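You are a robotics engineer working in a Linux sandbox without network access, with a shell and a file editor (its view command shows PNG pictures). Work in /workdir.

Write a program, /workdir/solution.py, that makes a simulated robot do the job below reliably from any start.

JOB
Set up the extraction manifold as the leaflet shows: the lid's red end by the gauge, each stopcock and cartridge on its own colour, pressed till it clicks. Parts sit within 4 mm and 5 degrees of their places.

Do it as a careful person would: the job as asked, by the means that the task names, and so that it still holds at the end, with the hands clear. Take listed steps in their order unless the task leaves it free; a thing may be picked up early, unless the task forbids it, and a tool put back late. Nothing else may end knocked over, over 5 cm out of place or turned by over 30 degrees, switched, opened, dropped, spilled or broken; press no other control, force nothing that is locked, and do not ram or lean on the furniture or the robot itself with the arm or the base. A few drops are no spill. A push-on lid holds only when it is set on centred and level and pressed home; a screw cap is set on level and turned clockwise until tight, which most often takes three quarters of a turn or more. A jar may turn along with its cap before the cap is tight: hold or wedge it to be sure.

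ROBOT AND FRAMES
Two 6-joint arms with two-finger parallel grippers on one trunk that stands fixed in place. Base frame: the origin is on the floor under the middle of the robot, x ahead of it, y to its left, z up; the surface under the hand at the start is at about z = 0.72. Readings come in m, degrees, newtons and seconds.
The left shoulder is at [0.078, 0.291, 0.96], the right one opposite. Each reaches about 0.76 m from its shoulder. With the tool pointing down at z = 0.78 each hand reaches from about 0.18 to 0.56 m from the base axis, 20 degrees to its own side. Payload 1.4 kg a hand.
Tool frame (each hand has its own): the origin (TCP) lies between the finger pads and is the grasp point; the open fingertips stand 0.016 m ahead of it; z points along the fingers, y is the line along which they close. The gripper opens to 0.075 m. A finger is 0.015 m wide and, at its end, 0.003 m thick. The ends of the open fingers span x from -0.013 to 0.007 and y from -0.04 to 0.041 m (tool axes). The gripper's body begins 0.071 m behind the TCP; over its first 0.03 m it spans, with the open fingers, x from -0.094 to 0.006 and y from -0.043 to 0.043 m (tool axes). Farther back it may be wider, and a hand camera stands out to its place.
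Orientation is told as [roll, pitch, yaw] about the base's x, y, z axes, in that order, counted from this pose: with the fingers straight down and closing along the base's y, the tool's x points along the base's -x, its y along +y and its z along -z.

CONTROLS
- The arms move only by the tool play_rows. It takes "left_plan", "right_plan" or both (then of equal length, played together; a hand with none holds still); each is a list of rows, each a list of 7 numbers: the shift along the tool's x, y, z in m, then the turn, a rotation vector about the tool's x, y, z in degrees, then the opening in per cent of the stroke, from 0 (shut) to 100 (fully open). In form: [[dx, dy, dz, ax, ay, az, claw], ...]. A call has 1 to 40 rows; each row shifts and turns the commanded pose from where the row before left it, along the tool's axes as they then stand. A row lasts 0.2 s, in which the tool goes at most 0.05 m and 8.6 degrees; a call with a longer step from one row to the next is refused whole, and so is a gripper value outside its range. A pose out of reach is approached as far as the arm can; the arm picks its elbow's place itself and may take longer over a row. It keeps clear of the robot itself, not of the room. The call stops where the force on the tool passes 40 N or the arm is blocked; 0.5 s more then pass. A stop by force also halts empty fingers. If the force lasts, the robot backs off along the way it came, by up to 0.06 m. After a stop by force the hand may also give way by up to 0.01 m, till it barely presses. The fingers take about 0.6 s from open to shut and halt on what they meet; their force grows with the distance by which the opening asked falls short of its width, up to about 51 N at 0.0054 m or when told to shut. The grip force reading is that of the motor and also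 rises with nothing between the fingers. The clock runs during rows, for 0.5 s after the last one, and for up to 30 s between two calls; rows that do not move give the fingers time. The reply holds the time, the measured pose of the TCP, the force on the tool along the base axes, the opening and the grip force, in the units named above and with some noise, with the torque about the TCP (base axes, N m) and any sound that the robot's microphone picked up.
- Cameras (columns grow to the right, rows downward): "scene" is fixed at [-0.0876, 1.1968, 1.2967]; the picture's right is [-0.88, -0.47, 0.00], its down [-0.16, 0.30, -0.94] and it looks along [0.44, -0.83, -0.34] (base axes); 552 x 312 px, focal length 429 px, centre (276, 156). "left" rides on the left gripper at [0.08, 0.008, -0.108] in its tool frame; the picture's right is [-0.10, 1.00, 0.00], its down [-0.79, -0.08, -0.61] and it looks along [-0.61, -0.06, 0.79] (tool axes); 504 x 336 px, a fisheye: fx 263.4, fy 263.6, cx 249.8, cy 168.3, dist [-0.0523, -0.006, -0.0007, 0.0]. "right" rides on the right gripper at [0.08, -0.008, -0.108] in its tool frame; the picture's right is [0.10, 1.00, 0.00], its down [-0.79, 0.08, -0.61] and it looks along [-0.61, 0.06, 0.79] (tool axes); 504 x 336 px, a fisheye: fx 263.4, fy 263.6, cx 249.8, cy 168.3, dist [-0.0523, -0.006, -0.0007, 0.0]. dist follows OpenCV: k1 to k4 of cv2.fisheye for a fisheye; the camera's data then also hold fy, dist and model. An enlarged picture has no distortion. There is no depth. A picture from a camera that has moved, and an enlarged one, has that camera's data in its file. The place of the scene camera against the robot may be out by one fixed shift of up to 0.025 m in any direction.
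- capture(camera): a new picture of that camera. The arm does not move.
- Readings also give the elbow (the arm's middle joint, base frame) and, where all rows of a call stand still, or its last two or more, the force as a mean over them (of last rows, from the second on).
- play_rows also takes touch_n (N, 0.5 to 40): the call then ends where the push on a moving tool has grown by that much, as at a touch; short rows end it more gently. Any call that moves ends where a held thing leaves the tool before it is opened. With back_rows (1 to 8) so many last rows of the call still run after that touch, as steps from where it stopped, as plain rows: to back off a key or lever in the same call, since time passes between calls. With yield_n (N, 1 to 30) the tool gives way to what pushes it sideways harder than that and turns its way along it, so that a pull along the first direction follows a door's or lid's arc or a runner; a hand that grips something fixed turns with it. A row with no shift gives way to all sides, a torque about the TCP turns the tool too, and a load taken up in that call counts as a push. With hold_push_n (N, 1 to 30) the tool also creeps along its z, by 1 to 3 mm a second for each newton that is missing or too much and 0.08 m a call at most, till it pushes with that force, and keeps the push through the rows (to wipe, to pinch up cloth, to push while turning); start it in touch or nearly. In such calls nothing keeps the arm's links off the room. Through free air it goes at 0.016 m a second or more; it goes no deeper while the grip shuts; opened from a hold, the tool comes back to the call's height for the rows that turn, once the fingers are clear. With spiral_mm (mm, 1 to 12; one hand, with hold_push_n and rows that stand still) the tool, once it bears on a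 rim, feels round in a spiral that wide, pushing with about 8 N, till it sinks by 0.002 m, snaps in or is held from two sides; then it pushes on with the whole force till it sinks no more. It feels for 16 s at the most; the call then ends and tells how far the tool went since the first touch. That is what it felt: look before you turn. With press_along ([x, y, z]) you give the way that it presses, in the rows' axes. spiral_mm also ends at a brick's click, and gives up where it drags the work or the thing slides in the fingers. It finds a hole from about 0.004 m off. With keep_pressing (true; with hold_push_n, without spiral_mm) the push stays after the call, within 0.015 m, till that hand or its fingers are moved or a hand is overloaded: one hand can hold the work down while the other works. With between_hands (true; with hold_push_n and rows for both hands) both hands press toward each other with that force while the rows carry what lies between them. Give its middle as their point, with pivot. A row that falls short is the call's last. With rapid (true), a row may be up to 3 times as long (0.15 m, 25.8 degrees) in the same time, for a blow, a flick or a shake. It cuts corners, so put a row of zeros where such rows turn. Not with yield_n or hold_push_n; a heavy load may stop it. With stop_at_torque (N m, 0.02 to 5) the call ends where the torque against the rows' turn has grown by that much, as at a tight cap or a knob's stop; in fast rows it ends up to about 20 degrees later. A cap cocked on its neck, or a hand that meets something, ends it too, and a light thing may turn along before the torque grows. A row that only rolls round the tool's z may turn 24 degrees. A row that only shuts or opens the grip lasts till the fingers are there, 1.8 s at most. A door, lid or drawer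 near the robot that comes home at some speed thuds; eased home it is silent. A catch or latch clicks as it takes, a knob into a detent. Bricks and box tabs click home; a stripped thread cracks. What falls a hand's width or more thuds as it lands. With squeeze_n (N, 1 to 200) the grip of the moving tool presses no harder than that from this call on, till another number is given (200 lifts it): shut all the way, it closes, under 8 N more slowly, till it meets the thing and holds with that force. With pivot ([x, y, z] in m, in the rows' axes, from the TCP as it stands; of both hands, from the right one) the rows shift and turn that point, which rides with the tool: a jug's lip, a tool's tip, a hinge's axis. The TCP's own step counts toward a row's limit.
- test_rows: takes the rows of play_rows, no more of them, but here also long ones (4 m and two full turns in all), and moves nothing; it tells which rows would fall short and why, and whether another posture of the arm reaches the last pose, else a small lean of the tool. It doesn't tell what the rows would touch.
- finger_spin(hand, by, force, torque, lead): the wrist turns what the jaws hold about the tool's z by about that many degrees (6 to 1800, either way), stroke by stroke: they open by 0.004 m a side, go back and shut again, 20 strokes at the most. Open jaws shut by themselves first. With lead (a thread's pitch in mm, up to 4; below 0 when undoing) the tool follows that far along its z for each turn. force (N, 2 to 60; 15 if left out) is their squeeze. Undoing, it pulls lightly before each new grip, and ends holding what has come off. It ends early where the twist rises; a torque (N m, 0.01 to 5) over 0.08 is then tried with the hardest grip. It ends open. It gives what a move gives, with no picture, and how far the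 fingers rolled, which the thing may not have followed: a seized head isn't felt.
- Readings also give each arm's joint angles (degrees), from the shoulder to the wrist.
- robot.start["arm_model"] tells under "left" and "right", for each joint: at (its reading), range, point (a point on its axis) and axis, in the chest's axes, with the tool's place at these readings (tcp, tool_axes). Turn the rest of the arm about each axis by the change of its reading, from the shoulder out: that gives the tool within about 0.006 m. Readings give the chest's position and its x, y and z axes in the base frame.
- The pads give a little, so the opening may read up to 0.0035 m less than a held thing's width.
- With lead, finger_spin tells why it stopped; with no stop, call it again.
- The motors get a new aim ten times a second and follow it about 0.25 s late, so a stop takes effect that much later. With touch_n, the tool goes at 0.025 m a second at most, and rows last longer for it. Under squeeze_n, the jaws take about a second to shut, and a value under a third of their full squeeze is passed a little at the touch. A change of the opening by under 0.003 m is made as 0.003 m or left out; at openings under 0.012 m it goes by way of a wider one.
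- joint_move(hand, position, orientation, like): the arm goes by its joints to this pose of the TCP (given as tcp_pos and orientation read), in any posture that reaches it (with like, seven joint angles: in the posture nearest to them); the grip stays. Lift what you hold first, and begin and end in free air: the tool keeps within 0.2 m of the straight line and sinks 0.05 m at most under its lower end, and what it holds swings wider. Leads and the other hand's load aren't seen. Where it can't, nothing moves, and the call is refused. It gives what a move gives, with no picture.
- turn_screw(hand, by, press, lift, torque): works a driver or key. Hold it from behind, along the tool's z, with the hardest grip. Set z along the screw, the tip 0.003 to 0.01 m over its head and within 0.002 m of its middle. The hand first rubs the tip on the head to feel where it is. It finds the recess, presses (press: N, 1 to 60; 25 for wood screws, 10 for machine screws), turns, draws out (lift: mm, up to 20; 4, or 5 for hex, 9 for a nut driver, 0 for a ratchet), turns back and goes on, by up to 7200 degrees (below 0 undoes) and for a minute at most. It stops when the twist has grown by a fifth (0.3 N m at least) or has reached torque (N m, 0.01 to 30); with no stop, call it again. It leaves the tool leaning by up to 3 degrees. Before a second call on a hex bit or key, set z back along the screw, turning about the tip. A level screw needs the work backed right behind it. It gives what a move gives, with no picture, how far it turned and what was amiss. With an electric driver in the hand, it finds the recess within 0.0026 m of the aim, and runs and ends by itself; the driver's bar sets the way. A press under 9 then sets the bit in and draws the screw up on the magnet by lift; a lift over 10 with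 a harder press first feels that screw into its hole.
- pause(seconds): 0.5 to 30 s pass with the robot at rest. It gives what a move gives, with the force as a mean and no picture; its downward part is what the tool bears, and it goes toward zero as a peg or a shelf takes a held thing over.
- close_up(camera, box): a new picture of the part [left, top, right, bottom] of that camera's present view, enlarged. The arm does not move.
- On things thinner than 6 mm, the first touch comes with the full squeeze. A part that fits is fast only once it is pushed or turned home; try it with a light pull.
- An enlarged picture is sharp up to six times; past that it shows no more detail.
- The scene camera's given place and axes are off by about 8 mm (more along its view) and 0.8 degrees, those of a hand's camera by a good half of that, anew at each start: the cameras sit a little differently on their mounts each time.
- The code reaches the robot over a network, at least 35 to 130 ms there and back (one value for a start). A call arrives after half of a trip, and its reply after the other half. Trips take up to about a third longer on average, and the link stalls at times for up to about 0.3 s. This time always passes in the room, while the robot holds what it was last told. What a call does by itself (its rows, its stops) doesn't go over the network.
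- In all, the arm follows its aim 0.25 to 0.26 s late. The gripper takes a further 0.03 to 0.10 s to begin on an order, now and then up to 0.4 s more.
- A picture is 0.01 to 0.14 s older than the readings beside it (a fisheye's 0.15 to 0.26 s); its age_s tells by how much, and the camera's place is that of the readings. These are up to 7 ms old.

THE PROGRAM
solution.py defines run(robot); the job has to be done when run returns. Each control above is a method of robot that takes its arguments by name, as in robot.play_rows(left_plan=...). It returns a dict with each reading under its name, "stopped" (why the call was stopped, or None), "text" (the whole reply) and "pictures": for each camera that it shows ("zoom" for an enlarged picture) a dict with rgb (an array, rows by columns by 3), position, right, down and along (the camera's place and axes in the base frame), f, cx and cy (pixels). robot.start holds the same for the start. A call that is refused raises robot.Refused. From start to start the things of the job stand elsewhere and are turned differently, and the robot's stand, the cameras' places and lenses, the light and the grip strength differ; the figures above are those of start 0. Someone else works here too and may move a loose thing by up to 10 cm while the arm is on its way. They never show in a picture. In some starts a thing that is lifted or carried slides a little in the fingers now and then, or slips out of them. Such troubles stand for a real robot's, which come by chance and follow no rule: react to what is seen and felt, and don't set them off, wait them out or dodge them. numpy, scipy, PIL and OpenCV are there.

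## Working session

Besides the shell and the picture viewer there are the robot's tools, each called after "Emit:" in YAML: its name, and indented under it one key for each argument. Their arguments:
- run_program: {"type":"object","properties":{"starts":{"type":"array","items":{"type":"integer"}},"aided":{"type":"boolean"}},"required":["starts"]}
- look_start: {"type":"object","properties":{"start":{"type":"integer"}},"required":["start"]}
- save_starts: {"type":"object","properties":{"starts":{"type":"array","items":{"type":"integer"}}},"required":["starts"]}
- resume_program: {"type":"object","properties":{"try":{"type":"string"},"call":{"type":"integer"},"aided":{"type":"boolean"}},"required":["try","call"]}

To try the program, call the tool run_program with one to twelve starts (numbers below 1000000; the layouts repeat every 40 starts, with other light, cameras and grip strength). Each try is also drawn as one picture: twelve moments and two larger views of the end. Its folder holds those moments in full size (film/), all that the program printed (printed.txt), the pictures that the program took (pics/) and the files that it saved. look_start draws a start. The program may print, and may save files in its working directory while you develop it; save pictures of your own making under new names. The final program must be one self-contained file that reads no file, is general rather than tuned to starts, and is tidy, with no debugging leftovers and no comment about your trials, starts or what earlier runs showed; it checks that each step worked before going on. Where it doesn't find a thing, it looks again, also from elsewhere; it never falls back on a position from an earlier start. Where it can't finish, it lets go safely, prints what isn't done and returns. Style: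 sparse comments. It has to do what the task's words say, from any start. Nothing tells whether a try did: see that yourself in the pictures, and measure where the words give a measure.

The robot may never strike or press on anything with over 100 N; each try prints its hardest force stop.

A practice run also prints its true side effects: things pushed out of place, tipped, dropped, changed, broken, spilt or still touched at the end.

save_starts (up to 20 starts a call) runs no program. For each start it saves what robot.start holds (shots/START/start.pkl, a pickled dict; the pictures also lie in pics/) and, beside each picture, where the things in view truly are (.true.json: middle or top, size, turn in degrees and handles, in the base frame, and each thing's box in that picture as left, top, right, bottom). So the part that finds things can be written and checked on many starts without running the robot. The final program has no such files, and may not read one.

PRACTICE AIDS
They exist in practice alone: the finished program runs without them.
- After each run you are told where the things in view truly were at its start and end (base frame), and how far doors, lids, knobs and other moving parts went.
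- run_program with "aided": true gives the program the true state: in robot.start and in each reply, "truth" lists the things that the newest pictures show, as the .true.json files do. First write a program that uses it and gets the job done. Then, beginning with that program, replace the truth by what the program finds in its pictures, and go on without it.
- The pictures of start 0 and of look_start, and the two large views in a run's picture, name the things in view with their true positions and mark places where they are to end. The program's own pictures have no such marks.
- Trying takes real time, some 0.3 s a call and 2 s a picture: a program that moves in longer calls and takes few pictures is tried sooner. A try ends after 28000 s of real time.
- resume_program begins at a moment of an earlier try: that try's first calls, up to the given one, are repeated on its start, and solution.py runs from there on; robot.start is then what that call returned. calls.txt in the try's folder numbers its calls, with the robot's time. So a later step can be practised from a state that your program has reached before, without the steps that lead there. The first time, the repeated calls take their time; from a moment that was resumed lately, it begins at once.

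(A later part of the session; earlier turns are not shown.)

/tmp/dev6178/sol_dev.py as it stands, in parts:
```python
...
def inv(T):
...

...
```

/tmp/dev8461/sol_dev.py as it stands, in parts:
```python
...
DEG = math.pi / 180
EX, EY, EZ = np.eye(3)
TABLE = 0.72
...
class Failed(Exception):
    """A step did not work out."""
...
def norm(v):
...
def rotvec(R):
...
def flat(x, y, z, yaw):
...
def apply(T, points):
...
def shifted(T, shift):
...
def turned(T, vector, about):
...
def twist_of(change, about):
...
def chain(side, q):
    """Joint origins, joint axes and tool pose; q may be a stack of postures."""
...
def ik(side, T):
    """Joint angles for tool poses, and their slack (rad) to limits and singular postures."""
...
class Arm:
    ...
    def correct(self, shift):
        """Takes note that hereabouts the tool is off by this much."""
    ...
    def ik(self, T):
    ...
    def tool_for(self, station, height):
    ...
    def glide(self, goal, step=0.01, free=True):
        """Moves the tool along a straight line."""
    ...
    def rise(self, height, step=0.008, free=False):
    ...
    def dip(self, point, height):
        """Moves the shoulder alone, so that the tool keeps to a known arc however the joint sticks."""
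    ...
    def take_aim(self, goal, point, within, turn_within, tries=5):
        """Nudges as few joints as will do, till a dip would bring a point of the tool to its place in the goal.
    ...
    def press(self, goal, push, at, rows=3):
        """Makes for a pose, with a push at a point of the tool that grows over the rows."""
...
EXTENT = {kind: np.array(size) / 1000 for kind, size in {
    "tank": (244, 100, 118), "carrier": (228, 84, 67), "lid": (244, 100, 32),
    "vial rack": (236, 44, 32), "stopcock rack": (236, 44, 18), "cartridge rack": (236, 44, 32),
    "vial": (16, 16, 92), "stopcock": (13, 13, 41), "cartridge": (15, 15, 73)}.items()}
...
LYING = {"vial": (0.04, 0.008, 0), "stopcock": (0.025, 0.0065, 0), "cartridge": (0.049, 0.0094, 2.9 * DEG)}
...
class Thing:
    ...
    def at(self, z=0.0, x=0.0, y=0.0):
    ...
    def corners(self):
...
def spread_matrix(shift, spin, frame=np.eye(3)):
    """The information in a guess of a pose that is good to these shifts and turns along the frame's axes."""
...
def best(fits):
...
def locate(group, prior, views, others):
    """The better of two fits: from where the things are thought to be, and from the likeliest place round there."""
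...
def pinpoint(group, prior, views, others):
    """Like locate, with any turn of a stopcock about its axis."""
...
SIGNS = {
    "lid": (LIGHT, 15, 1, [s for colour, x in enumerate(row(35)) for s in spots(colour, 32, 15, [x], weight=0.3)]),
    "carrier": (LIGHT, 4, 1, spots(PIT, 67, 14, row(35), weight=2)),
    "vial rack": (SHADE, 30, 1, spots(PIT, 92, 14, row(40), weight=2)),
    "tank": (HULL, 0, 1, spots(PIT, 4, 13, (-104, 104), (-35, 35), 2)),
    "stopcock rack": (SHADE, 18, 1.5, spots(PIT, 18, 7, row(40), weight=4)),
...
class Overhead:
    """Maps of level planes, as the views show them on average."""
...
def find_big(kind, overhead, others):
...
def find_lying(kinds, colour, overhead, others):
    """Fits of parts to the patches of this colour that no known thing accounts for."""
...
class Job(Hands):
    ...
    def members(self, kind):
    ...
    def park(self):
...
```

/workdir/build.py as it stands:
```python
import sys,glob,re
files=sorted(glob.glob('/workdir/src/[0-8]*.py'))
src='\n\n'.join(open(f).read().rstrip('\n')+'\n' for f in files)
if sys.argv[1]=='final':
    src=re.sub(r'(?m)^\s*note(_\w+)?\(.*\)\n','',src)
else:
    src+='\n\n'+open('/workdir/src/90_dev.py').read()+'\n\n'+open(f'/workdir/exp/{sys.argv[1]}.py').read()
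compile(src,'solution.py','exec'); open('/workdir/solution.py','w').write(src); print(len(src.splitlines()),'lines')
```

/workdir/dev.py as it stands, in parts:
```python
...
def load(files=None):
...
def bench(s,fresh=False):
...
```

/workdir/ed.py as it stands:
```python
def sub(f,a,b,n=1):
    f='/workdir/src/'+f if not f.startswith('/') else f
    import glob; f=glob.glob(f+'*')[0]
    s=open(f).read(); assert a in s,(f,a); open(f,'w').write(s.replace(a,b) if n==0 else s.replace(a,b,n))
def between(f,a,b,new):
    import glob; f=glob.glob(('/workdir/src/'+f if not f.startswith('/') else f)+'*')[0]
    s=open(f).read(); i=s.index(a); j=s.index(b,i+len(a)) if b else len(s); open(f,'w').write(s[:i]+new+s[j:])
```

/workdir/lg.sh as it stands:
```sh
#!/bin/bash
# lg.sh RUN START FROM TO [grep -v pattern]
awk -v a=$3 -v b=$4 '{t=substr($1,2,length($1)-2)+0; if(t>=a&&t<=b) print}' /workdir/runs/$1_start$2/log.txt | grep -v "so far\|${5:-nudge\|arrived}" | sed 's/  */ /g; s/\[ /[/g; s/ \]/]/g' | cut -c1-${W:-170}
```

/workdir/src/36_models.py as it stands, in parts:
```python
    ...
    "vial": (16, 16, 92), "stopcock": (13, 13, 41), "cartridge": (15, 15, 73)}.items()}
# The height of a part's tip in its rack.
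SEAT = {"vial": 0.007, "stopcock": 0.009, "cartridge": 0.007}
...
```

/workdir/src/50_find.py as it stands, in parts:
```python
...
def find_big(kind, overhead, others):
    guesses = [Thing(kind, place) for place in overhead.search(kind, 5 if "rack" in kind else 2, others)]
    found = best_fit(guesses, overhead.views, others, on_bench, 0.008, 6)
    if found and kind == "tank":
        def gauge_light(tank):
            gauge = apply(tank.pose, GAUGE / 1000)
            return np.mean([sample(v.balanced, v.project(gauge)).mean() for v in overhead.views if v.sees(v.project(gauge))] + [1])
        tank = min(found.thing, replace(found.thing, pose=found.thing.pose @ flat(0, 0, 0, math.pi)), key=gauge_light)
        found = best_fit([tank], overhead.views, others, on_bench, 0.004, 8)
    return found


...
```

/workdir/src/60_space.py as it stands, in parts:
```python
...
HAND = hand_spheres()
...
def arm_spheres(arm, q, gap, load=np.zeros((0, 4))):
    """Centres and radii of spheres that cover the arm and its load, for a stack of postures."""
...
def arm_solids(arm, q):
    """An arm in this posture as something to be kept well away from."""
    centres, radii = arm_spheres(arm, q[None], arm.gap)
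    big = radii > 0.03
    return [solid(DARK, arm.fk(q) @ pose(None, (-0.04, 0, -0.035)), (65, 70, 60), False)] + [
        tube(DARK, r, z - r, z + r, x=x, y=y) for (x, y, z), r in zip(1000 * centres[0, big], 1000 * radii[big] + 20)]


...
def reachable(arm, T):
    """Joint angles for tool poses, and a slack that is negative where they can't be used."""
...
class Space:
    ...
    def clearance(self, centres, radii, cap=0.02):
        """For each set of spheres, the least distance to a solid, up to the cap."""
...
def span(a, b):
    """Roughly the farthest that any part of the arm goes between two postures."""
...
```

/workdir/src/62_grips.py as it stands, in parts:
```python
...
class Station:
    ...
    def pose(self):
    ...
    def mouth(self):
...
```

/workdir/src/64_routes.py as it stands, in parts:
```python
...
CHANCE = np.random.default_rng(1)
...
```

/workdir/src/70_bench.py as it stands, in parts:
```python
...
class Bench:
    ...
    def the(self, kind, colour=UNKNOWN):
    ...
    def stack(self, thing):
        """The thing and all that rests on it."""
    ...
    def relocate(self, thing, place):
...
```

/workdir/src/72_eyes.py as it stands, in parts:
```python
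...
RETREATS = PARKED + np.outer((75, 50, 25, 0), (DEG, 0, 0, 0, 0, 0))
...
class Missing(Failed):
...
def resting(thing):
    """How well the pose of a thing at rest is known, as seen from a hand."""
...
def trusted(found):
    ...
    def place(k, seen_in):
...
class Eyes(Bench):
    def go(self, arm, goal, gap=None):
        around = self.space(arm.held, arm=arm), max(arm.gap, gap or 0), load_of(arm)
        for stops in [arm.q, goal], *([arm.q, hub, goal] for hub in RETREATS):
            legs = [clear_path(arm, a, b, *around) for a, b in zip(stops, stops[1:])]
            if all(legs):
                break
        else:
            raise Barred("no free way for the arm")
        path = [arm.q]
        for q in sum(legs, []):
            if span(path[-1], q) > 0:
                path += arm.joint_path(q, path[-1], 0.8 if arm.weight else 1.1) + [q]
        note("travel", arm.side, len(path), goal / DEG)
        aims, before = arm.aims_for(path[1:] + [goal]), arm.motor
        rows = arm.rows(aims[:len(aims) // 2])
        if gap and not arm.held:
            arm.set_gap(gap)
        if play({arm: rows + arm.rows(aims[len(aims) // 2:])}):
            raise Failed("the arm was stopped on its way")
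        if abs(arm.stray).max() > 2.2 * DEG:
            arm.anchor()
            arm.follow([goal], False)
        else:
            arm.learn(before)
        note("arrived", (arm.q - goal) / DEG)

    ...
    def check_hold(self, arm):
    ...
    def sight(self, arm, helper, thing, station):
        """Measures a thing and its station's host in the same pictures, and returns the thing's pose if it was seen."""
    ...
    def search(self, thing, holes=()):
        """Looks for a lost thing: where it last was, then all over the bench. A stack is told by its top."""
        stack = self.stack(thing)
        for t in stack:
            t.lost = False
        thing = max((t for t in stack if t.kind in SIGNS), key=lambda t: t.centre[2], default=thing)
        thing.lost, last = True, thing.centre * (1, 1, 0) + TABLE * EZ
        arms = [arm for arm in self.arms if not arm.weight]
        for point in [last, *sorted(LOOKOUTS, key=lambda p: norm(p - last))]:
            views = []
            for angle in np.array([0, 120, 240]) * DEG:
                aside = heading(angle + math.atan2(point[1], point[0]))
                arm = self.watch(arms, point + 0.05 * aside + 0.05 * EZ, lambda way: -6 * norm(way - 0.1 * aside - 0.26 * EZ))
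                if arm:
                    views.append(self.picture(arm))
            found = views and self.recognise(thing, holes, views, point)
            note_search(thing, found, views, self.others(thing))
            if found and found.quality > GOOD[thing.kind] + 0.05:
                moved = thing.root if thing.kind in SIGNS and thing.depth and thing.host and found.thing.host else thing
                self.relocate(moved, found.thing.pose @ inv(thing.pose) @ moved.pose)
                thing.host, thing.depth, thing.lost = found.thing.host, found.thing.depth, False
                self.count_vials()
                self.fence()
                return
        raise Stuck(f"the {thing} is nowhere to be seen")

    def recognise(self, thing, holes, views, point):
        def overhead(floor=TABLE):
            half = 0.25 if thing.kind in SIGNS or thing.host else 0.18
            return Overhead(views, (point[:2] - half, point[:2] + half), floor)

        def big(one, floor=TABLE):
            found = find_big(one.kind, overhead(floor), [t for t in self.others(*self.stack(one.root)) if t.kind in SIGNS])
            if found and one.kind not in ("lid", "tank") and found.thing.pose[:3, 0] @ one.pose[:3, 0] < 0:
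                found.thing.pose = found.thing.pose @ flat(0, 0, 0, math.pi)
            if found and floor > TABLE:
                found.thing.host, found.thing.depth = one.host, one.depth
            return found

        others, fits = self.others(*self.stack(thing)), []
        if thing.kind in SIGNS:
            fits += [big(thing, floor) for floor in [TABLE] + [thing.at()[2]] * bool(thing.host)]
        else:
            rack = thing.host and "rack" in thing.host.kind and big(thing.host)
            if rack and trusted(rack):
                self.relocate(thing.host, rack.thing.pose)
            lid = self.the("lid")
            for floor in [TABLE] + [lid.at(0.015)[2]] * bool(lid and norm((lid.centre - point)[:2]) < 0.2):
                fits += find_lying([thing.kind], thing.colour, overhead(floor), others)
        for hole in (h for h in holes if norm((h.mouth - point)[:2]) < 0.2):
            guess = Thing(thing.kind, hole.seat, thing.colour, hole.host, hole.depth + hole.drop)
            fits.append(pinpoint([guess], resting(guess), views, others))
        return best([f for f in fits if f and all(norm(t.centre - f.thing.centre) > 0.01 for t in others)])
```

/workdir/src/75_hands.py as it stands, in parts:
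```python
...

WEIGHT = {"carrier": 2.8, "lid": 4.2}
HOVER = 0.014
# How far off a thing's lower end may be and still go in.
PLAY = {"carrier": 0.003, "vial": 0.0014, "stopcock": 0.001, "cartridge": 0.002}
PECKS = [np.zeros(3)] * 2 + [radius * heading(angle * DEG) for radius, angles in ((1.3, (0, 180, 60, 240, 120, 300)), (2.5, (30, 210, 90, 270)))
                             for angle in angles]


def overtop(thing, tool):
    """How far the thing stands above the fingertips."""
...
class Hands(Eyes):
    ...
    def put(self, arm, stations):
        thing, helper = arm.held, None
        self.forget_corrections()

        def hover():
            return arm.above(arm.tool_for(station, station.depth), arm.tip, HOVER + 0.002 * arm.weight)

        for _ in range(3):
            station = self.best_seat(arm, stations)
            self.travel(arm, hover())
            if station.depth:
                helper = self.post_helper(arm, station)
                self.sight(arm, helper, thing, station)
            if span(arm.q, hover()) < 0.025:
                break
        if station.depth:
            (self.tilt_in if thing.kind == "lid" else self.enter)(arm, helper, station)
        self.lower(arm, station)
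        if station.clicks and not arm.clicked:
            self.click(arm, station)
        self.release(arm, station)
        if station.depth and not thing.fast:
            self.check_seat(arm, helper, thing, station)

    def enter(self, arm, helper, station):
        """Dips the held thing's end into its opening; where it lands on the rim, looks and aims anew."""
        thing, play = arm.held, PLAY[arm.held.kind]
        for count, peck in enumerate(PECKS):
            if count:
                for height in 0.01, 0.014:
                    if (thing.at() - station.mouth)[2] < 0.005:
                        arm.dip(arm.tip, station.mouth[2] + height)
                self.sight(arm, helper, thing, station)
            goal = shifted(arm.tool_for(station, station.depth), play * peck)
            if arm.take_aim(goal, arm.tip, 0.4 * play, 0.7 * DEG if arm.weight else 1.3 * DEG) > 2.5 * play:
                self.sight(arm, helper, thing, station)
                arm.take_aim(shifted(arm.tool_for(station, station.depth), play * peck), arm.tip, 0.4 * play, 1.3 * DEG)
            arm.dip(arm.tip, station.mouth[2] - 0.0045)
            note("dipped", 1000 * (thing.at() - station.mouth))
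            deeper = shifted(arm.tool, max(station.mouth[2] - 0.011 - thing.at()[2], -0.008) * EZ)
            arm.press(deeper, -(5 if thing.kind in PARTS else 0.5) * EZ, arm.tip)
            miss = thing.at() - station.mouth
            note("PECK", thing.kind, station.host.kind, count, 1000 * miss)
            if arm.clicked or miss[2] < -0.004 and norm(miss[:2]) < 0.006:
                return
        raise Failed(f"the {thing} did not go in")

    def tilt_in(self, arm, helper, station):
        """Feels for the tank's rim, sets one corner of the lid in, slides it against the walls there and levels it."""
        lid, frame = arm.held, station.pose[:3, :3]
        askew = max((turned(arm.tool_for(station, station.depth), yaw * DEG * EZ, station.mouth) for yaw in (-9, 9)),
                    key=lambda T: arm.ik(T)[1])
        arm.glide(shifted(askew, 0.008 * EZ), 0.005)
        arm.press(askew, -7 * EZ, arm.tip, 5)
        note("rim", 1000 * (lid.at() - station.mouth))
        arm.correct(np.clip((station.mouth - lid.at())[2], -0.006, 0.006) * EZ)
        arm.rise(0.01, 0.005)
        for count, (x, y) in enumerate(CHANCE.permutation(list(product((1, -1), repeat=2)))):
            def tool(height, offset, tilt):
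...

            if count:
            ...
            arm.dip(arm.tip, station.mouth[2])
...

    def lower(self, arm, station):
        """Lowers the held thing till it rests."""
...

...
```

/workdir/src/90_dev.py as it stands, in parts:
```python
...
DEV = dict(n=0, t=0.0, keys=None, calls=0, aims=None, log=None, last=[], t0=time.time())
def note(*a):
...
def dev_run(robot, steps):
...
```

```bash
cd /workdir; cat > e5.py <<'E'
from ed import *
sub('75_ha','''PLAY = {"carrier": 0.003, "vial"''','''PLAY = {"vial"''')
sub('75_ha','''                             for angle in angles]
''','''                             for angle in angles]
# How a thing is tilted into the tank: roll, pitch, distance from the walls, push, and how deep it is then sunk.
TILTING = {"carrier": (8 * DEG, 3 * DEG, 0.008, 3.5, 0.016), "lid": (5 * DEG, 3 * DEG, 0.006, 5, 0.009)}
''')
sub('75_ha','(self.tilt_in if thing.kind == "lid" else self.enter)','(self.tilt_in if thing.kind in TILTING else self.enter)')
sub('75_ha','0.4 * play, 0.7 * DEG if arm.weight else 1.3 * DEG)','0.4 * play, 1.3 * DEG)')
between('75_ha','    def tilt_in(','    def lower(','''    def feel_rim(self, arm, station):
        """Rests the lid askew on the tank to learn how high the rim is."""
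        askew = max((turned(arm.tool_for(station, station.depth), yaw * DEG * EZ, station.mouth) for yaw in (-9, 9)),
                    key=lambda T: arm.ik(T)[1])
        arm.glide(shifted(askew, 0.008 * EZ), 0.005)
        arm.press(askew, -7 * EZ, arm.tip, 5)
        note("rim", 1000 * (arm.held.at() - station.mouth))
        arm.correct(np.clip((station.mouth - arm.held.at())[2], -0.006, 0.006) * EZ)
        arm.rise(0.01, 0.005)

    def lid_is_in(self, arm, station, corner):
        """A lid that is in lies low, and can't be slid away from the corner."""
        lid, frame, goal = arm.held, station.pose[:3, :3], arm.tool_for(station, 0)
        arm.press(goal, frame @ (corner * (3, 2.5, -3)), arm.tip)
        before = lid.at()
        arm.press(goal, frame @ (corner * (-4, -3.5, -2)), arm.tip, 4)
        slid = abs((lid.at() - before) @ frame)[:2]
        arm.press(goal, -7 * EZ, arm.tip)
        before = lid.at()
        self.check_hold(arm)
        note("LIDTEST", 1000 * slid, 1000 * (before - station.pose[:3, 3]) @ frame, 1000 * (lid.at() - station.pose[:3, 3]) @ frame, rotvec(frame.T @ lid.pose[:3, :3]) / DEG)
        return lid.at()[2] - station.pose[2, 3] + 0.25 * slid.max() < 0.0052

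    def tilt_in(self, arm, helper, station):
        """Sets one corner of the held thing into the tank, slides it against the walls there and levels it."""
        thing = arm.held
        roll, pitch, off, push, sink = TILTING[thing.kind]
        stages = [((-off, -off, 0), (roll, pitch), (0, 0, -2)),
                  ((0, -off, 0), (roll, pitch), (push, 0, -2)),
                  ((0, -off, -sink / 3), (roll, 0), (0.7 * push, 0, -2)),
                  ((0, 0, -sink / 3), (roll, 0), (0.4 * push, 0.85 * push, -2)),
                  ((0, 0, -sink), (0, 0), (0.3 * push, 0.4 * push, -4))]

        def tool(corner, shift, tilt):
            frame, level = station.pose[:3, :3], arm.tool_for(station, station.depth)
            return shifted(turned(level, frame @ (-corner[1] * tilt[0], corner[0] * tilt[1], 0), station.mouth), frame @ (corner * shift))

        def ease(corner):
            slack = reachable(arm, np.array([tool(corner, shift, tilt) for shift, tilt, _ in stages]))[1]
            return min(slack.min(), 3 * DEG) + DEG * CHANCE.random()

        for count, corner in enumerate(sorted(np.array(list(product((1, -1), (1, -1), [1]))), key=ease)[:0:-1]):
            if count:
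                arm.rise(station.mouth[2] + 0.02 - thing.at()[2], 0.005)
                arm.glide(arm.tool_for(station, station.depth + 0.02), 0.005)
                self.sight(arm, helper, thing, station)
            if thing.kind == "lid":
                self.feel_rim(arm, station)
            first = tool(corner, *stages[0][:2])
            arm.glide(shifted(first, 0.02 * EZ), 0.005)
            arm.take_aim(first, arm.tip, 0.0015, 0.8 * DEG, 3)
            arm.dip(arm.tip, station.mouth[2] + 0.002)
            for shift, tilt, force in stages:
                arm.press(tool(corner, shift, tilt), station.pose[:3, :3] @ (corner * force), arm.tip, 4)
                note("tilting", corner[:2], *twist_of(inv(station.pose) @ shifted(thing.pose, -station.depth * EZ), np.zeros(3)).reshape(2, 3) * [[1000], [1 / DEG]])
            if thing.kind == "carrier":
                self.check_hold(arm)
            if self.lid_is_in(arm, station, corner) if thing.kind == "lid" else thing.corners[::2, 2].max() < station.mouth[2] - 0.006:
                return
        raise Failed(f"the {thing} did not go in")

''')
E
PYTHONPATH=/workdir python3 e5.py; (python3 t51.py 8 5 | cut -c1-330 & python3 t51.py 9 6 | cut -c1-330; wait)
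```

```text
9 t930 pics153 cpu24  |c l3t40 |v r0t30 |v r0t30 |v r0t30 |v r0t30 |v l0t30 |v r1t45 |l? |l? |l? SHOVE65 r6t10 r1t30 |rs r7t70 l0t30 |os l6t90 l1t30 |ys r5t80 r0t30 |gs r8t90 r1t45 |bs r8t-105 r2t-50 |ps r0t15 |rc r4t-60 |oc r8t-60 |yc r4t62 |gc r3t-50 |bc r1t-30 |pc r5t80
6 t1008 pics171 cpu30  |c l4t-0 |v l0t30 |v l0t30 |v l0t30 |v l0t15 |v l0t15 |v l0t30 |l r7t40 l1t40 |rs l10t90 l2t45 |os l6t70 l1t30 |ys r10t-180 l5t70 l1t45 |gs r4t30 l0t30 |bs r4t15 l0t30 |ps r6t80 l0t30 |rc? |oc r6t-60 SEAT5 |yc l3t-42 |gc r6t70 SEAT6 |bc r8t80 SEAT6 |pc r9t-75 l1t62 |rc r6t-42
8 t1029 pics164 cpu32  |c l9t10 l5t50 |v r0t45 |v l0t30 |v r0t30 |v r0t45 |v r0t45 |v l4t-0 r0t30 |l? |l? |l? SHOVE65 r8t30 r2t50 |rs r10t90 r1t45 |os r7t80 r2t45 |ys r2t45 |gs? |bs r9t-180 l4t62 |ps r7t70 l2t30 |gs? |gs? SHOVE50 r8t80 r4t55 |rc r3t-30 |oc r3t-42 |yc r4t-60 |gc r4t70 |bc r9t90 SEAT6 |pc r6t70
5 t951 pics166 cpu27  |c? |c? |c l5t30 |v l0t15 |v l0t15 |v l0t15 |v l0t15 |v l0t15 |v l0t30 |l? |l? |l r9t0 l1t50 |rs r6t-50 l1t45 |os r9t-180 r5t70 l0t15 |ys r6t90 l0t30 |gs l0t15 |bs r5t70 l0t30 |ps r5t70 l1t45 |rc l1t-42 |oc r7t-42 l2t-42 |yc l1t-42 |gc r7t70 SEAT6 |bc l2t-50 |pc l3t-42
```

```bash
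cd /workdir; ./lg.sh 018 3 38 85 'nudge|arrived|travel|anchored|watch' | cut -c1-130 | head -14; echo; ./lg.sh 018 6 85 135 'nudge|arrived|travel|anchored|watch' | cut -c1-130 | head -24; echo; ./lg.sh 018 11 160 215 'nudge|arrived|travel|anchored|watch' | cut -c1-130 | head -20; ls runs/018_start3 | grep -v '^f[0-9]\|^cp_' 
```

```text
[41] things 24
[41] CHECKPOINT survey call 33 cpu 14 wall 116
[41] == carrier 0 2.6
[41] leg left 1.316 tilt 20 [-5.41 1.02 71.82] w0.032 to tank [0.44 0.22 0.73]
[41] travel left 11 [-21.28 63.63 40.99 63.29 106.45 66.33]
[59] anchored left True [-0.05 -0.49 0.11 -0.08 -0.02 -0.06]
[61] arrived [-0.01 -0.43 0.56 -0.49 0.01 0.14]
[61] fit1 spot carrier q0.27 [-10.42 4.45 3.68] [0.1 -0.02 0.45]
[61] TROUBLE the carrier is not where it was [0.56 0.51 0.75]
[61] watch left -0.9329
[61] travel left 11 [-38.6 59. 42.65 67.66 66.11 102.52]
[65] arrived [-0.19 -0.11 2.1 0.08 0.23 0.14]
[65] watch left -0.1853
[65] travel left 7 [-50.98 58.73 51.69 74.43 51.63 53.89]

[87] leg left 2.583 tilt 40 [28.41 -0. 70.79] w0.032 to tank [0.54 0.1 0.73]
[87] travel left 13 [-0.11 8.91 133.09 38.52 49.9 -90.14]
[90] arrived [0.01 -0.56 0.7 -0.12 0.24 0.2]
[90] fit4 spot carrier q0.87 [-1.02 1.33 1.6] [0.25 0.44 -0.25]
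[92] fit5 spot carrier q0.86 0.87/183 0.87/220 [1.67 1.98 0.28] [0.28 -0.15 0.13]
[92] nudge [4.01 1.84] [0.43 -0.42 0.01] by [-0.22 0. 0. -0.81 0.31 0.]
[93] nudge [1.33 -0.45] [-0.18 0.36 0.04] by [0. 0. 0. -0.42 -0.16 0.41]
[94] aimed 2 [0.33 -0.37] [-0.07 0.52 -0.07]
[96] nudge [5.11 -0.21] [0.03 -1.12 -0.17] by [0. 0. 0. -1.23 -0.08 0.]
[96] aimed 1 [0.89 0.22] [0.02 0.04 -0.3]
[100] shut 0.0315 [0.09 0. 0.09] 0.001767
[101] fit6 hold carrier q0.91 [-0.37 -1.93 -0.32] [-0.33 0.26 -0.88]
[101] seat 1.023 tank 0 0
[101] travel left 17 [11.12 48.3 51.73 67.7 51.3 -73.97]
[103] SAYS stopped in row 4 (left hand): the held thing left the tool; the commanded pose is now the measured one
[103] anchored left True [-0.16 -0.49 -0.59 0.14 -1.39 0.01]
[103] anchored right True [-0.08 -0.11 -0.15 -0.12 -0.07 -0.12]
[103] TROUBLE the carrier left the fingers [0.32 0.19 0.88]
[106] watch left -0.2553
[106] travel left 10 [20.85 28.08 86.58 77.57 91.29 -96.24]
[110] arrived [-0.15 0.12 -0.29 0.42 -0.04 -0.11]
[110] watch left -0.3111
[110] travel left 22 [-12.68 -4.12 130.54 56.7 67.56 17.84]
[115] arrived [0.16 0.26 -0.04 0.08 0.14 0.17]

[160] nudge [-0.51 1.8] [-0.07 0.12 0.27] by [0. 0. 0. 0.2 0.36 0.2]
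[161] aimed 2 [0.37 0.12] [-0.36 -0.05 -0.35]
[161] fit21 sight carrier q0.51 0.49/811 0.57/274 [-0.61 1.7 0.25] [2.49 0.42 0.22]
[161] fit21 sight tank q0.54 0.57/116 0.53/40 [-0.99 0.59 1.94] [-0.52 -0.35 -1.79]
[161] nudge [-0.01 -2.66] [-3.31 -0.55 -2.34] by [-1.52 0. 0.72 -0.96 -4.05 -2.74]
[163] nudge [-2.18 -0.52] [-0.21 -0.66 -0.23] by [0. 0. 0.37 0. -0.31 -0.23]
[164] nudge [-1.49 0.63] [-0.09 -0.62 0.42] by [0. 0. 0. 0.28 0. 0.]
[165] aimed 3 [-0.57 0.89] [0.17 -0.73 0.42]
[166] dipped [-3.79 -8.78 1.75]
[168] PECK carrier tank 9 [-0.05 -11.44 -0.65]
[169] fit22 sight carrier q0.52 0.51/825 0.56/275 [-0.1 0.13 0.13] [0.24 0.01 -0.04]
[169] fit22 sight tank q0.65 0.64/102 0.77/40 [-0.3 0.47 -2.6] [-0.09 -0.33 0.73]
[169] nudge [1.59 15.65] [0.56 -0.18 1.39] by [-1.72 0. 0.71 0. 0.44 -0.55]
[171] aimed 1 [-0.38 -0.73] [0.02 -0.13 0.25]
[171] fit23 sight carrier q0.54 0.54/817 0.57/274 [0.29 -0.16 -0.23] [-0.18 -0.13 0.07]
[171] fit23 sight tank q0.45 0.64/101 0.04/40 [-2.15 -6.52 5.85] [0.35 0.19 0.58]
[171] nudge [-4.65 -6.3] [0.74 1.01 0.78] by [1.31 0. 0. 0.58 1.14 1.85]
[173] nudge [-2.02 -2.8] [0.39 1.08 -0.3] by [0.4 0. 0. 0.24 0. 0.14]
[174] aimed 2 [-0.27 -0.1] [0.13 0.97 -0.35]
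[175] dipped [1.2 4.37 -1.06]
calls.txt
film
film.png
fits.pkl
log.txt
moves.pkl
pics
printed.txt
solution.py
```

```bash
cd /workdir; ./lg.sh 018 5 40 160 'nudge|arrived|anchored|watch|aimed|dipped' | cut -c1-130 | awk 'NR<=16 || /SAYS|TROUBLE|PECK|hold|search/' | head -40; grep -h "SAYS" runs/01[5-8]_start*/log.txt | sed -E 's/^\[[0-9]+\] SAYS //; s/[0-9.]+/N/g' | cut -c1-110 | sort | uniq -c | sort -rn | head -14
```

```text
[40] things 24
[40] CHECKPOINT survey call 33 cpu 12 wall 103
[40] == carrier 0 2.6
[40] STUCK the carrier can't be reached
[40] == carrier 0 2.6
[40] STUCK the carrier can't be reached
[40] == carrier 4 3.38
[40] leg left 3.161 tilt 10 [-3.63 3.25 70.89] w0.032 to tank [0.48 0.19 0.73]
[40] travel left 12 [-24.63 60.73 47.78 52.88 96.81 78.89]
[56] arrived [0.23 0.88 0.1 -0.21 0.08 0.]
[56] fit1 spot carrier q0.82 [-0.46 -1.17 0.7] [-0.03 -0.15 0.08]
[58] fit2 spot carrier q0.84 0.84/297 0.84/325 [1.31 0.44 0.6] [0.1 -0.2 -0.07]
[58] nudge [2.34 1.63] [0.15 -0.4 0.03] by [0. 0. 0. -0.71 0.16 0.]
[60] nudge [1.53 -0.21] [-0.09 -0.14 -0.29] by [0. 0. 0. -0.38 -0.27 -0.22]
[60] nudge [1.26 0.11] [0. -0.06 -0.07] by [0. 0. 0. -0.31 -0.13 0.]
[62] aimed 3 [-1.04 -0.75] [-0.25 0.43 0.03]
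[70] fit3 hold carrier q0.53 [1.94 6.54 -6.47] [3.33 0.89 2.25]
[92] PECK carrier tank 0 [0.81 -0.95 -3.2]
[103] PECK carrier tank 1 [8.21 -5.29 5.93]
[112] PECK carrier tank 2 [17.33 -8.07 11.61]
[121] PECK carrier tank 3 [14. -9.64 5.46]
[129] PECK carrier tank 4 [10.3 -11.36 1.85]
[144] PECK carrier tank 5 [-1.81 -4.56 -8.41]
[147] SAYS stopped in row 11 (left hand): the held thing left the tool; the commanded pose is now the measured one
[147] TROUBLE the carrier left the fingers [0.48 0.18 0.8]
    324 left joints allow a turn about the tool's z of: [N, -N]
    124 heard: snap
      9 left hand out of reach, approached as far as the arm can: row N (row N: the arm would meet the other arm; shor
      7 the left forearm leant on something, up to N N
      7 stopped in row N (right hand): the arm was blocked; the commanded pose is now the measured one
      4 left hand out of reach, approached as far as the arm can: row N (row N: the arm can't take that pose from this
      2 stopped in row N (left hand): the held thing left the tool; the commanded pose is now the measured one
      2 stopped in row N (left hand): the arm was blocked; the commanded pose is now the measured one
      2 right hand out of reach, approached as far as the arm can: row N (row N: the arm would meet the other arm; sho
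      2 right hand out of reach, approached as far as the arm can: row N (row N: the arm can't take that pose from thi
      1 the right forearm leant on something, up to N N
      1 stopped in row N (right hand): the force on the tool passed its limit at N N (the readings are from after the 
      1 stopped in row N (left hand): the force on the tool passed its limit at N N (the readings are from after the s
      1 stopped in row N (left hand): the arm was blocked (forearm on something outside); the commanded pose is now th
```

```bash
cd /workdir; grep -H "leant\|blocked\|other arm\|its limit" runs/018_start*/log.txt | sed -E 's/runs.018_start//; s/.log.txt//; s/SAYS//; s/the commanded.*//; s/out of reach, approached as far as the arm can//' | cut -c1-140
```

```text
0:[951]  stopped in row 4 (left hand): the arm was blocked; 
0:[951] press 23 12.06 [-0.99 -0.37 -1.44] stopped in row 4 (left hand): the arm was blocked; 
0:[1297]  stopped in row 4 (right hand): the arm was blocked; 
0:[1297] press 14 9.442 [-0.15 -0.27 -0.24] stopped in row 4 (right hand): the arm was blocked; 
1:[1208]  stopped in row 4 (right hand): the arm was blocked; 
1:[1208] press 14 9.738 [-1.92  2.35 -0.52] stopped in row 4 (right hand): the arm was blocked; 
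10:[351]  stopped in row 7 (left hand): the arm was blocked; 
11:[238]  stopped in row 2 (left hand): the force on the tool passed its limit at 40 N (the readings are from after the stop); 
2:[1234]  stopped in row 4 (right hand): the arm was blocked; 
2:[1234] press 14 10.09 [ 1.35 -0.68  0.91] stopped in row 4 (right hand): the arm was blocked; 
2:[1406]  left hand : row 5 (row 5: the arm would meet the other arm; short by 0.011 m and 3.0 degrees)
2:[1409]  the right forearm leant on something, up to 16 N
2:[1412]  left hand : row 4 (row 4: the arm would meet the other arm; short by 0.004 m and 1.0 degrees)
2:[1415]  right hand : row 1 (row 1: the arm would meet the other arm; short by 0.029 m and 3.0 degrees)
2:[1437]  right hand : row 3 (row 3: the arm would meet the other arm; short by 0.007 m and 0.0 degrees)
3:[1328]  left hand : row 3 (row 3: the arm would meet the other arm; short by 0.01 m and 3.0 degrees)
3:[1330]  left hand : row 2 (row 2: the arm would meet the other arm; short by 0.02 m and 7.0 degrees)
6:[1528]  stopped in row 4 (right hand): the arm was blocked; 
6:[1528] press 18 10.03 [ 2.16 -1.98 -0.8 ] stopped in row 4 (right hand): the arm was blocked; 
6:[1580]  stopped in row 4 (right hand): the arm was blocked; 
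6:[1580] press 14 9.096 [0.17 1.13 3.47] stopped in row 4 (right hand): the arm was blocked; 
6:[1584]  stopped in row 7 (right hand): the arm was blocked; 
6:[1584] press 18 9.143 [-0.04  1.64  0.1 ] stopped in row 7 (right hand): the arm was blocked; 
8:[60]  left hand : row 19 (row 19: the arm would meet the other arm; short by 0.006 m and 2.0 degrees)
8:[64]  left hand : row 1 (row 1: the arm would meet the other arm; short by 0.013 m and 1.0 degrees)
8:[65]  left hand : row 1 (row 1: the arm would meet the other arm; short by 0.007 m and 1.0 degrees)
8:[67]  left hand : row 1 (row 1: the arm would meet the other arm; short by 0.005 m and 0.0 degrees)
9:[1356]  stopped in row 2 (right hand): the force on the tool passed its limit at 40 N (the readings are from after the stop); 
```

```bash
cd /workdir; ./lg.sh 018 2 1395 1440 'nudge|anchored|aimed' | cut -c1-170 | head -24; echo;  ./lg.sh 018 3 1315 1335 'nudge|anchored|aimed' | cut -c1-170 | head -12; echo; ./lg.sh 018 8 55 66 'nudge|anchored|aimed' | cut -c1-170 | head -8; echo;  ./lg.sh 018 10 345 353 'nudge|anchored|aimed' | cut -c1-170 | tail -5; ./lg.sh 018 11 225 240 'nudge|anchored' | cut -c1-170 | tail -7; grep -l leant runs/0*/log.txt
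```

```text
[1395] fit157 hold blue cartridge q0.94 [0.07 -0.21 0.16] [1.15 0.45 0.02]
[1395] seat 1.997 blue stopcock 127.5 0
[1395] travel right 40 [67.5 52. 45.67 71.47 116.95 -109.21]
[1404] arrived [-0.11 1.04 -1.16 0.5 -0.33 -0.2]
[1404] watch left 0.3922
[1404] travel left 34 [-31.27 29.82 117.39 82.56 25.93 68.48]
[1406] SAYS left hand out of reach, approached as far as the arm can: row 5 (row 5: the arm would meet the other arm; short by 0.011 m and 3.0 degrees)
[1406] anchored left True [0.04 -0.18 -0.21 -0.06 -0.01 0.36]
[1406] arrived [31.75 -52.1 -5.32 -7.74 64.16 -69.25]
[1406] fit158 sight blue cartridge q0.86 0.79/12 0.90/115 [-0.76 -0.03 -0.28] [-0.01 1.21 0.1]
[1406] fit158 sight lid q0.65 0.59/246 0.76/147 [-1.54 -1.19 1.17] [0. 0.04 0.06]
[1406] seat 1.641 blue stopcock 127.5 0
[1406] travel left 6 [-25. -22. 112. 75. 90. 0.]
[1409] SAYS the right forearm leant on something, up to 16 N
[1409] arrived [-0.07 0.09 0.07 0.24 0.63 0.54]
[1409] travel right 3 [67.82 50.81 48.08 69.86 118.06 -109.04]
[1410] arrived [-0.17 0.71 -0.42 0.37 -0.36 0.]
[1410] watch left 0.3943
[1410] travel left 34 [-31.61 29.17 118.07 82.98 26.19 67.98]
[1412] SAYS left hand out of reach, approached as far as the arm can: row 4 (row 4: the arm would meet the other arm; short by 0.004 m and 1.0 degrees)
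[1412] anchored left True [0.12 -0.21 -0.18 -0.11 0.02 0.28]
[1412] arrived [27.2 -50.86 -5.93 -8. 63.99 -68.35]
[1412] fit159 sight blue cartridge q0.86 0.92/21 0.89/114 [-0.13 -0.29 -0.03] [-0.44 0.2 0.]
[1412] fit159 sight lid q0.69 0.66/272 0.77/172 [-0.42 0.72 0.34] [0.15 0.06 0.44]

[1315] shut 0.0137 [-1.37 -0. -3.1] -0.4095
[1316] fit143 hold green cartridge q0.56 [-0.13 0.35 0.05] [0.1 -0.18 0.21]
[1316] seat 6.171 green stopcock -15 0
[1316] travel left 9 [-25. -22. 112. 75. 90. 0.]
[1319] arrived [-0.43 -0.02 0.04 -0. 0.39 0.57]
[1319] travel right 27 [67.32 64.57 40.23 25.75 146.96 36.91]
[1325] anchored right True [0.08 0.11 0.3 -0.41 0.19 0.33]
[1327] arrived [0.39 -0.4 0.99 -0.31 0.1 0.36]
[1327] watch left -0.006063
[1327] travel left 44 [-64.4 11.11 135.15 80.7 21.62 101.09]
[1328] SAYS left hand out of reach, approached as far as the arm can: row 3 (row 3: the arm would meet the other arm; short by 0.01 m and 3.0 degrees)
[1330] SAYS left hand out of reach, approached as far as the arm can: row 2 (row 2: the arm would meet the other arm; short by 0.02 m and 7.0 degrees)

[60] SAYS left hand out of reach, approached as far as the arm can: row 19 (row 19: the arm would meet the other arm; short by 0.006 m and 2.0 degrees)
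[60] anchored left True [-0.04 -0.15 0.26 -0.13 -0.06 0.24]
[60] arrived [-0.31 -0. -1.46 1.42 -0.49 1.05]
[60] fit1 spot carrier q0.83 [0.77 -0.36 0.96] [-0.28 0.17 0.32]
[64] SAYS left hand out of reach, approached as far as the arm can: row 1 (row 1: the arm would meet the other arm; short by 0.013 m and 1.0 degrees)
[64] anchored left True [-0.02 -0.13 -0.29 0.5 -0.06 0.09]
[65] SAYS left hand out of reach, approached as far as the arm can: row 1 (row 1: the arm would meet the other arm; short by 0.007 m and 1.0 degrees)
[65] anchored left True [0. 0.05 -0.08 0.12 -0.1 0.08]

[351] anchored left True [0.06 -1.85 -2.27 -4.42 -0.62 0.26]
[351] anchored right True [0.03 -0.25 -0.11 -0.05 0. 0.15]
[351] fit46 hold lid q0.74 [1.01 -1.14 0.34] [-0.35 0.19 0.53]
[351] seat 0.5673 tank -120 0
[351] travel left 42 [21.75 31.04 90.15 54.22 140.43 87.05]
[230] nudge [3.18 -3.87] [-0.69 0.22 0.41] by [0. 0. 0. -0.89 -0.72 0.29]
[232] aimed 2 [3.24 -3.44] [-0.57 0.22 0.33]
[237] shut 0 [1.74 -0. 7.54] 1.37
[237] TROUBLE the fingers did not close on the carrier [0.46 0.17 0.76]
[238] SAYS stopped in row 2 (left hand): the force on the tool passed its limit at 40 N (the readings are from after the stop); the commanded pose is now the measured one
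[238] anchored left True [0.06 -0.12 -0.06 -0.2 0.05 0.06]
[238] anchored right True [-0.16 -0.1 -0.11 -0.01 -0.09 -0.01]
runs/013_start7/log.txt
runs/017_start0/log.txt
runs/018_start2/log.txt
```

```bash
cd /workdir; cat > t84.py <<'E'
from dev import *
def moves(run):
    out=[]
    with open(f'runs/{run}/moves.pkl','rb') as f:
        while True:
            try: out.append(pickle.load(f))
            except EOFError: return out
names=[f'hand{i}' for i in range(len(HAND)-5)]+['body1','body2','br1','br2','cam','p5','p4','f75','f50','f20','motor']
for s,ts in ((2,(1404.5,1406.5,1409.5,1412.5,1415.5,1437.5)),(3,(1327.2,1328.6,1330.6)),(8,(60.5,64.5))):
    B=bench(s); Mv=moves(f'018_start{s}')
    for t in ts:
        q={m['side']:m['motor'] for m in Mv if m['t']<=t}
        S_=[arm_spheres(a,q[a.side][None],.075) for a in B.arms]
        D=norm(S_[0][0][0][:,None]-S_[1][0][0])-S_[0][1][:,None]-S_[1][1]
        i,j=np.unravel_index(D.argmin(),D.shape)
        print(s,t,(q['left']/DEG).round(),(q['right']/DEG).round(),f'{D.min():.3f}',names[i],names[j],S_[0][0][0][i].round(2),S_[1][0][0][j].round(2))
E
python3 t84.py; ls runs/018_start2/pics | wc -l; ls runs/018_start2/film; grep -n "1404\|1406\|1409" runs/018_start2/calls.txt | cut -c1-120 | head
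```

```text
2 1404.5 [-26. -22. 112.  76.  89.  -1.] [  67.   53.   44.   72.  116. -112.] 0.084 hand59 motor [0.23 0.33 1.07] [0.26 0.2  1.09]
2 1406.5 [ -1. -22. 112.  76.  89.  -2.] [  67.   53.   44.   72.  116. -112.] 0.002 hand55 motor [0.27 0.25 1.08] [0.26 0.2  1.09]
2 1409.5 [-26. -22. 112.  76.  89.  -1.] [  67.   53.   44.   72.  116. -112.] 0.086 hand59 motor [0.23 0.33 1.06] [0.26 0.2  1.09]
2 1412.5 [ -5. -21. 112.  76.  89.  -2.] [  68.   51.   47.   70.  117. -111.] 0.021 hand57 motor [0.25 0.27 1.07] [0.26 0.2  1.09]
2 1415.5 [ -5. -21. 112.  76.  89.  -2.] [  68.   51.   48.   70.  117. -112.] 0.021 hand57 motor [0.25 0.27 1.07] [0.26 0.2  1.09]
2 1437.5 [ -5. -21. 112.  76.  89.  -2.] [  68.   51.   49.   70.  117. -112.] 0.021 hand57 motor [0.25 0.27 1.07] [0.26 0.2  1.08]
3 1327.2 [-27. -23. 112.  78.  91.   2.] [ 70.  64.  41.  26. 148.  31.] 0.032 hand59 motor [0.22 0.33 1.06] [0.26 0.26 1.07]
3 1328.6 [-16. -22. 112.  78.  90.   1.] [ 70.  64.  41.  26. 148.  31.] -0.002 hand57 motor [0.24 0.3  1.07] [0.26 0.26 1.07]
3 1330.6 [-16. -22. 113.  78.  90.   1.] [ 70.  64.  41.  26. 148.  31.] -0.002 hand57 motor [0.24 0.3  1.07] [0.26 0.26 1.07]
8 60.5 [  4.  64.  37.  77.  89. -84.] [ 57.  48.  47.  81. 122.  31.] 0.057 f20 motor [0.36 0.28 1.08] [0.34 0.13 1.11]
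8 64.5 [  5.  65.  39.  76.  89. -85.] [ 57.  48.  47.  81. 122.  31.] 0.057 f20 motor [0.37 0.27 1.08] [0.34 0.13 1.11]
540
00_0s.png
01_63s.png
02_101s.png
03_164s.png
04_233s.png
05_358s.png
06_496s.png
07_721s.png
08_848s.png
09_1053s.png
10_1230s.png
11_1500s.png
934:934 1406.3 s joint_move
935:935 1406.3 s close_up
936:936 1406.4 s close_up
```

```bash
cd /workdir; cat >> t84.py <<'E'
        U=[(lambda o:np.array([o[1]+(o[2]-o[1])*f for f in (.25,.5,.75,1)]))(chain(a.side,q[a.side])[0]) for a in B.arms]
        for k in 0,1:
            D=norm(U[k][:,None]-S_[1-k][0][0])-S_[1-k][1]; i,j=np.unravel_index(D.argmin(),D.shape)
            if D.min()<.15: print('    upper',k,i,names[j],D.min().round(3),S_[1-k][0][0][j].round(2))
E
python3 t84.py | tail -6
```

```text
3 1328.6 [-16. -22. 112.  78.  90.   1.] [ 70.  64.  41.  26. 148.  31.] -0.002 hand57 motor [0.24 0.3  1.07] [0.26 0.26 1.07]
3 1330.6 [-16. -22. 113.  78.  90.   1.] [ 70.  64.  41.  26. 148.  31.] -0.002 hand57 motor [0.24 0.3  1.07] [0.26 0.26 1.07]
8 60.5 [  4.  64.  37.  77.  89. -84.] [ 57.  48.  47.  81. 122.  31.] 0.057 f20 motor [0.36 0.28 1.08] [0.34 0.13 1.11]
    upper 0 3 motor 0.112 [0.34 0.13 1.11]
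8 64.5 [  5.  65.  39.  76.  89. -85.] [ 57.  48.  47.  81. 122.  31.] 0.057 f20 motor [0.37 0.27 1.08] [0.34 0.13 1.11]
    upper 0 3 motor 0.111 [0.34 0.13 1.11]
```

```bash
cd /workdir; cat > e6.py <<'E'
from ed import *
sub('60_sp','1000 * radii[big] + 20)]','1000 * radii[big] + np.where(np.flatnonzero(big) < len(HAND), 20, 45))]')
sub('72_ey','''        for stops in [arm.q, goal], *([arm.q, hub, goal] for hub in RETREATS):''','''        hubs = RETREATS[around[0].clearance(*arm_spheres(arm, RETREATS, *around[1:]), 0.03) > 0.025]
        for stops in [arm.q, goal], *([arm.q, hub, goal] for hub in hubs):''')
sub('72_ey','''        if abs(arm.stray).max() > 2.2 * DEG:''','''        if span(arm.q, goal) > 0.06 and abs(arm.stray).max() < 2.2 * DEG:
            raise Failed("the arm fell short")
        if abs(arm.stray).max() > 2.2 * DEG:''')
sub('50_fi','5 if "rack" in kind else 2','5 if "rack" in kind else 3')
between('72_ey','    def recognise(',None,'''    def recognise(self, thing, holes, views, point):
        """The best fit of a lost thing to views of the bench round this point."""
        def overhead(floor=TABLE):
            half = 0.25 if thing.kind in SIGNS or thing.host else 0.18
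            return Overhead(views, (point[:2] - half, point[:2] + half), floor)

        def big(one, floor=TABLE):
            beside = [t for t in self.others(*self.stack(one.root)) if t.kind in SIGNS and one.kind not in WEIGHT]
            found = find_big(one.kind, overhead(floor), beside)
            if found and one.kind not in ("lid", "tank") and found.thing.pose[:3, 0] @ one.pose[:3, 0] < 0:
                found.thing.pose = found.thing.pose @ flat(0, 0, 0, math.pi)
            return found

        def near(kind):
            return [t for t in others if t.kind == kind and norm((t.centre - point)[:2]) < 0.22]

        others, fits = self.others(*self.stack(thing)), []
        if thing.kind in WEIGHT:
            floors = [thing.at()[2]] if thing.depth else [TABLE] + [tank.at(0.114)[2] for tank in near("tank")]
            fits = [self.lodged(found) for floor in floors for found in [big(thing, floor)] if found]
        elif thing.kind in SIGNS:
            fits = [big(thing)]
        else:
            rack = thing.host and "rack" in thing.host.kind and big(thing.host)
            if rack and trusted(rack):
                self.relocate(thing.host, rack.thing.pose)
            for floor in [TABLE] + [lid.at(0.015)[2] for lid in near("lid")]:
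                fits += find_lying([thing.kind], thing.colour, overhead(floor), others)
        for hole in (h for h in holes if thing.kind in LYING and norm((h.mouth - point)[:2]) < 0.2):
            guess = Thing(thing.kind, hole.seat, thing.colour, hole.host, hole.depth + hole.drop)
            fits.append(pinpoint([guess], resting(guess), views, others))
        return best([f for f in fits if f and all(norm(t.centre - f.thing.centre) > 0.01 for t in others)])

    def lodged(self, found):
        """A carrier or lid may rest aslant on something, and in or on the tank."""
        loose = spread_matrix((0.008, 0.008, 0.01), (0.12, 0.06, 0.04), found.thing.pose[:3, :3])
        aslant, tank = locate([found.thing], loose, found.views, []), self.the("tank")
        found = aslant if aslant.quality > found.quality + 0.08 else found
        x, y, z = apply(inv(tank.pose), found.thing.at())
        if abs(x) < 0.12 and abs(y) < 0.05:
            found.thing.host, found.thing.depth = tank, max(EXTENT["tank"][2] - z, 0)
        return found
''')
sub('72_ey','''thing.depth and thing.host and found.thing.host else thing''','''thing.depth and thing.host else thing''')
sub('72_ey','''                thing.host, thing.depth, thing.lost = found.thing.host, found.thing.depth, False
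''','''                if moved is thing:
                    thing.host, thing.depth = found.thing.host, found.thing.depth
                thing.lost = False
''')
sub('75_ha','''WEIGHT = {"carrier": 2.8, "lid": 4.2}
''','')
sub('36_mo','''# The height of a part's tip''','''WEIGHT = {"carrier": 2.8, "lid": 4.2}
# The height of a part's tip''')
E
PYTHONPATH=/workdir python3 e6.py; sed -n '/def search/,/def recognise/p' src/72_eyes.py
```

```text
    def search(self, thing, holes=()):
        """Looks for a lost thing: where it last was, then all over the bench. A stack is told by its top."""
        stack = self.stack(thing)
        for t in stack:
            t.lost = False
        thing = max((t for t in stack if t.kind in SIGNS), key=lambda t: t.centre[2], default=thing)
        thing.lost, last = True, thing.centre * (1, 1, 0) + TABLE * EZ
        arms = [arm for arm in self.arms if not arm.weight]
        for point in [last, *sorted(LOOKOUTS, key=lambda p: norm(p - last))]:
            views = []
            for angle in np.array([0, 120, 240]) * DEG:
                aside = heading(angle + math.atan2(point[1], point[0]))
                arm = self.watch(arms, point + 0.05 * aside + 0.05 * EZ, lambda way: -6 * norm(way - 0.1 * aside - 0.26 * EZ))
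                if arm:
                    views.append(self.picture(arm))
            found = views and self.recognise(thing, holes, views, point)
            note_search(thing, found, views, self.others(thing))
            if found and found.quality > GOOD[thing.kind] + 0.05:
                moved = thing.root if thing.kind in SIGNS and thing.depth and thing.host else thing
                self.relocate(moved, found.thing.pose @ inv(thing.pose) @ moved.pose)
                if moved is thing:
                    thing.host, thing.depth = found.thing.host, found.thing.depth
                thing.lost = False
                self.count_vials()
                self.fence()
                return
        raise Stuck(f"the {thing} is nowhere to be seen")

    def recognise(self, thing, holes, views, point):
```

```bash
cd /workdir; cat > exp/f.py <<'E'
plain_tilt = Job.tilt_in


def tilt_test(job, arm, helper, station):
    thing = arm.held
    def out():
        arm.rise(station.mouth[2] + 0.02 - thing.at()[2], 0.005)
        arm.glide(arm.tool_for(station, station.depth + 0.02), 0.005)
        job.sight(arm, helper, thing, station)
    plain_tilt(job, arm, helper, station)
    note("WENT IN", thing)
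    if thing.kind == "lid" and not DEV.get('did'):
        DEV['did'] = 1
        frame = station.pose[:3, :3]
        for off in (-0.008, 0, 0), (0, -0.008, 0):
            at = lid_at = arm.tool_for(station, 0)
            out()
            job.feel_rim(arm, station)
            arm.glide(shifted(arm.tool_for(station, 0.016), frame @ off), 0.005)
            arm.take_aim(shifted(arm.tool_for(station, 0.009), frame @ off), arm.tip, 0.0015, 0.8 * DEG, 3)
            arm.press(shifted(arm.tool_for(station, 0), frame @ off), -4 * EZ, arm.tip, 4)
            note("OFFSET", off)
            fake = replace(station, local=shifted(station.local, np.array(off)))
            press = arm.press
            calls = []
            def once(*a, **k):
                calls.append(1)
                return press(*a, **k) if len(calls) > 1 else None
            arm.press = once
            job.lid_is_in(arm, fake, np.ones(3))
            del arm.press
    out()
    plain_tilt(job, arm, helper, station)
    note("WENT IN", thing)


Job.tilt_in = tilt_test


def run(robot):
    DEV['limit'] = 620
    def steps(job):
        for kind in "carrier", "lid":
            job.place(job.members(kind))
        job.park()
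        print("DONE", round(DEV['t']))
    dev_run(robot, steps)
E
python3 build.py f; python3 t51.py 11 | cut -c1-300
```

```text
2878 lines
11 t832 pics146 cpu23  |c l2t40 |v l0t15 |v l0t15 |v l0t15 |v l0t15 |v l0t15 |v l0t30 |l r2t50 |rs r8t90 l1t30 |os l1t55 |ys l0t30 |gs l5t80 l0t45 |bs l5t70 l0t30 |ps l6t-60 l0t-0 |rc l4t-50 |oc l5t-60 |yc l2t-42 |gc l1t-42 |bc l1t-42 |pc l1t-42
```

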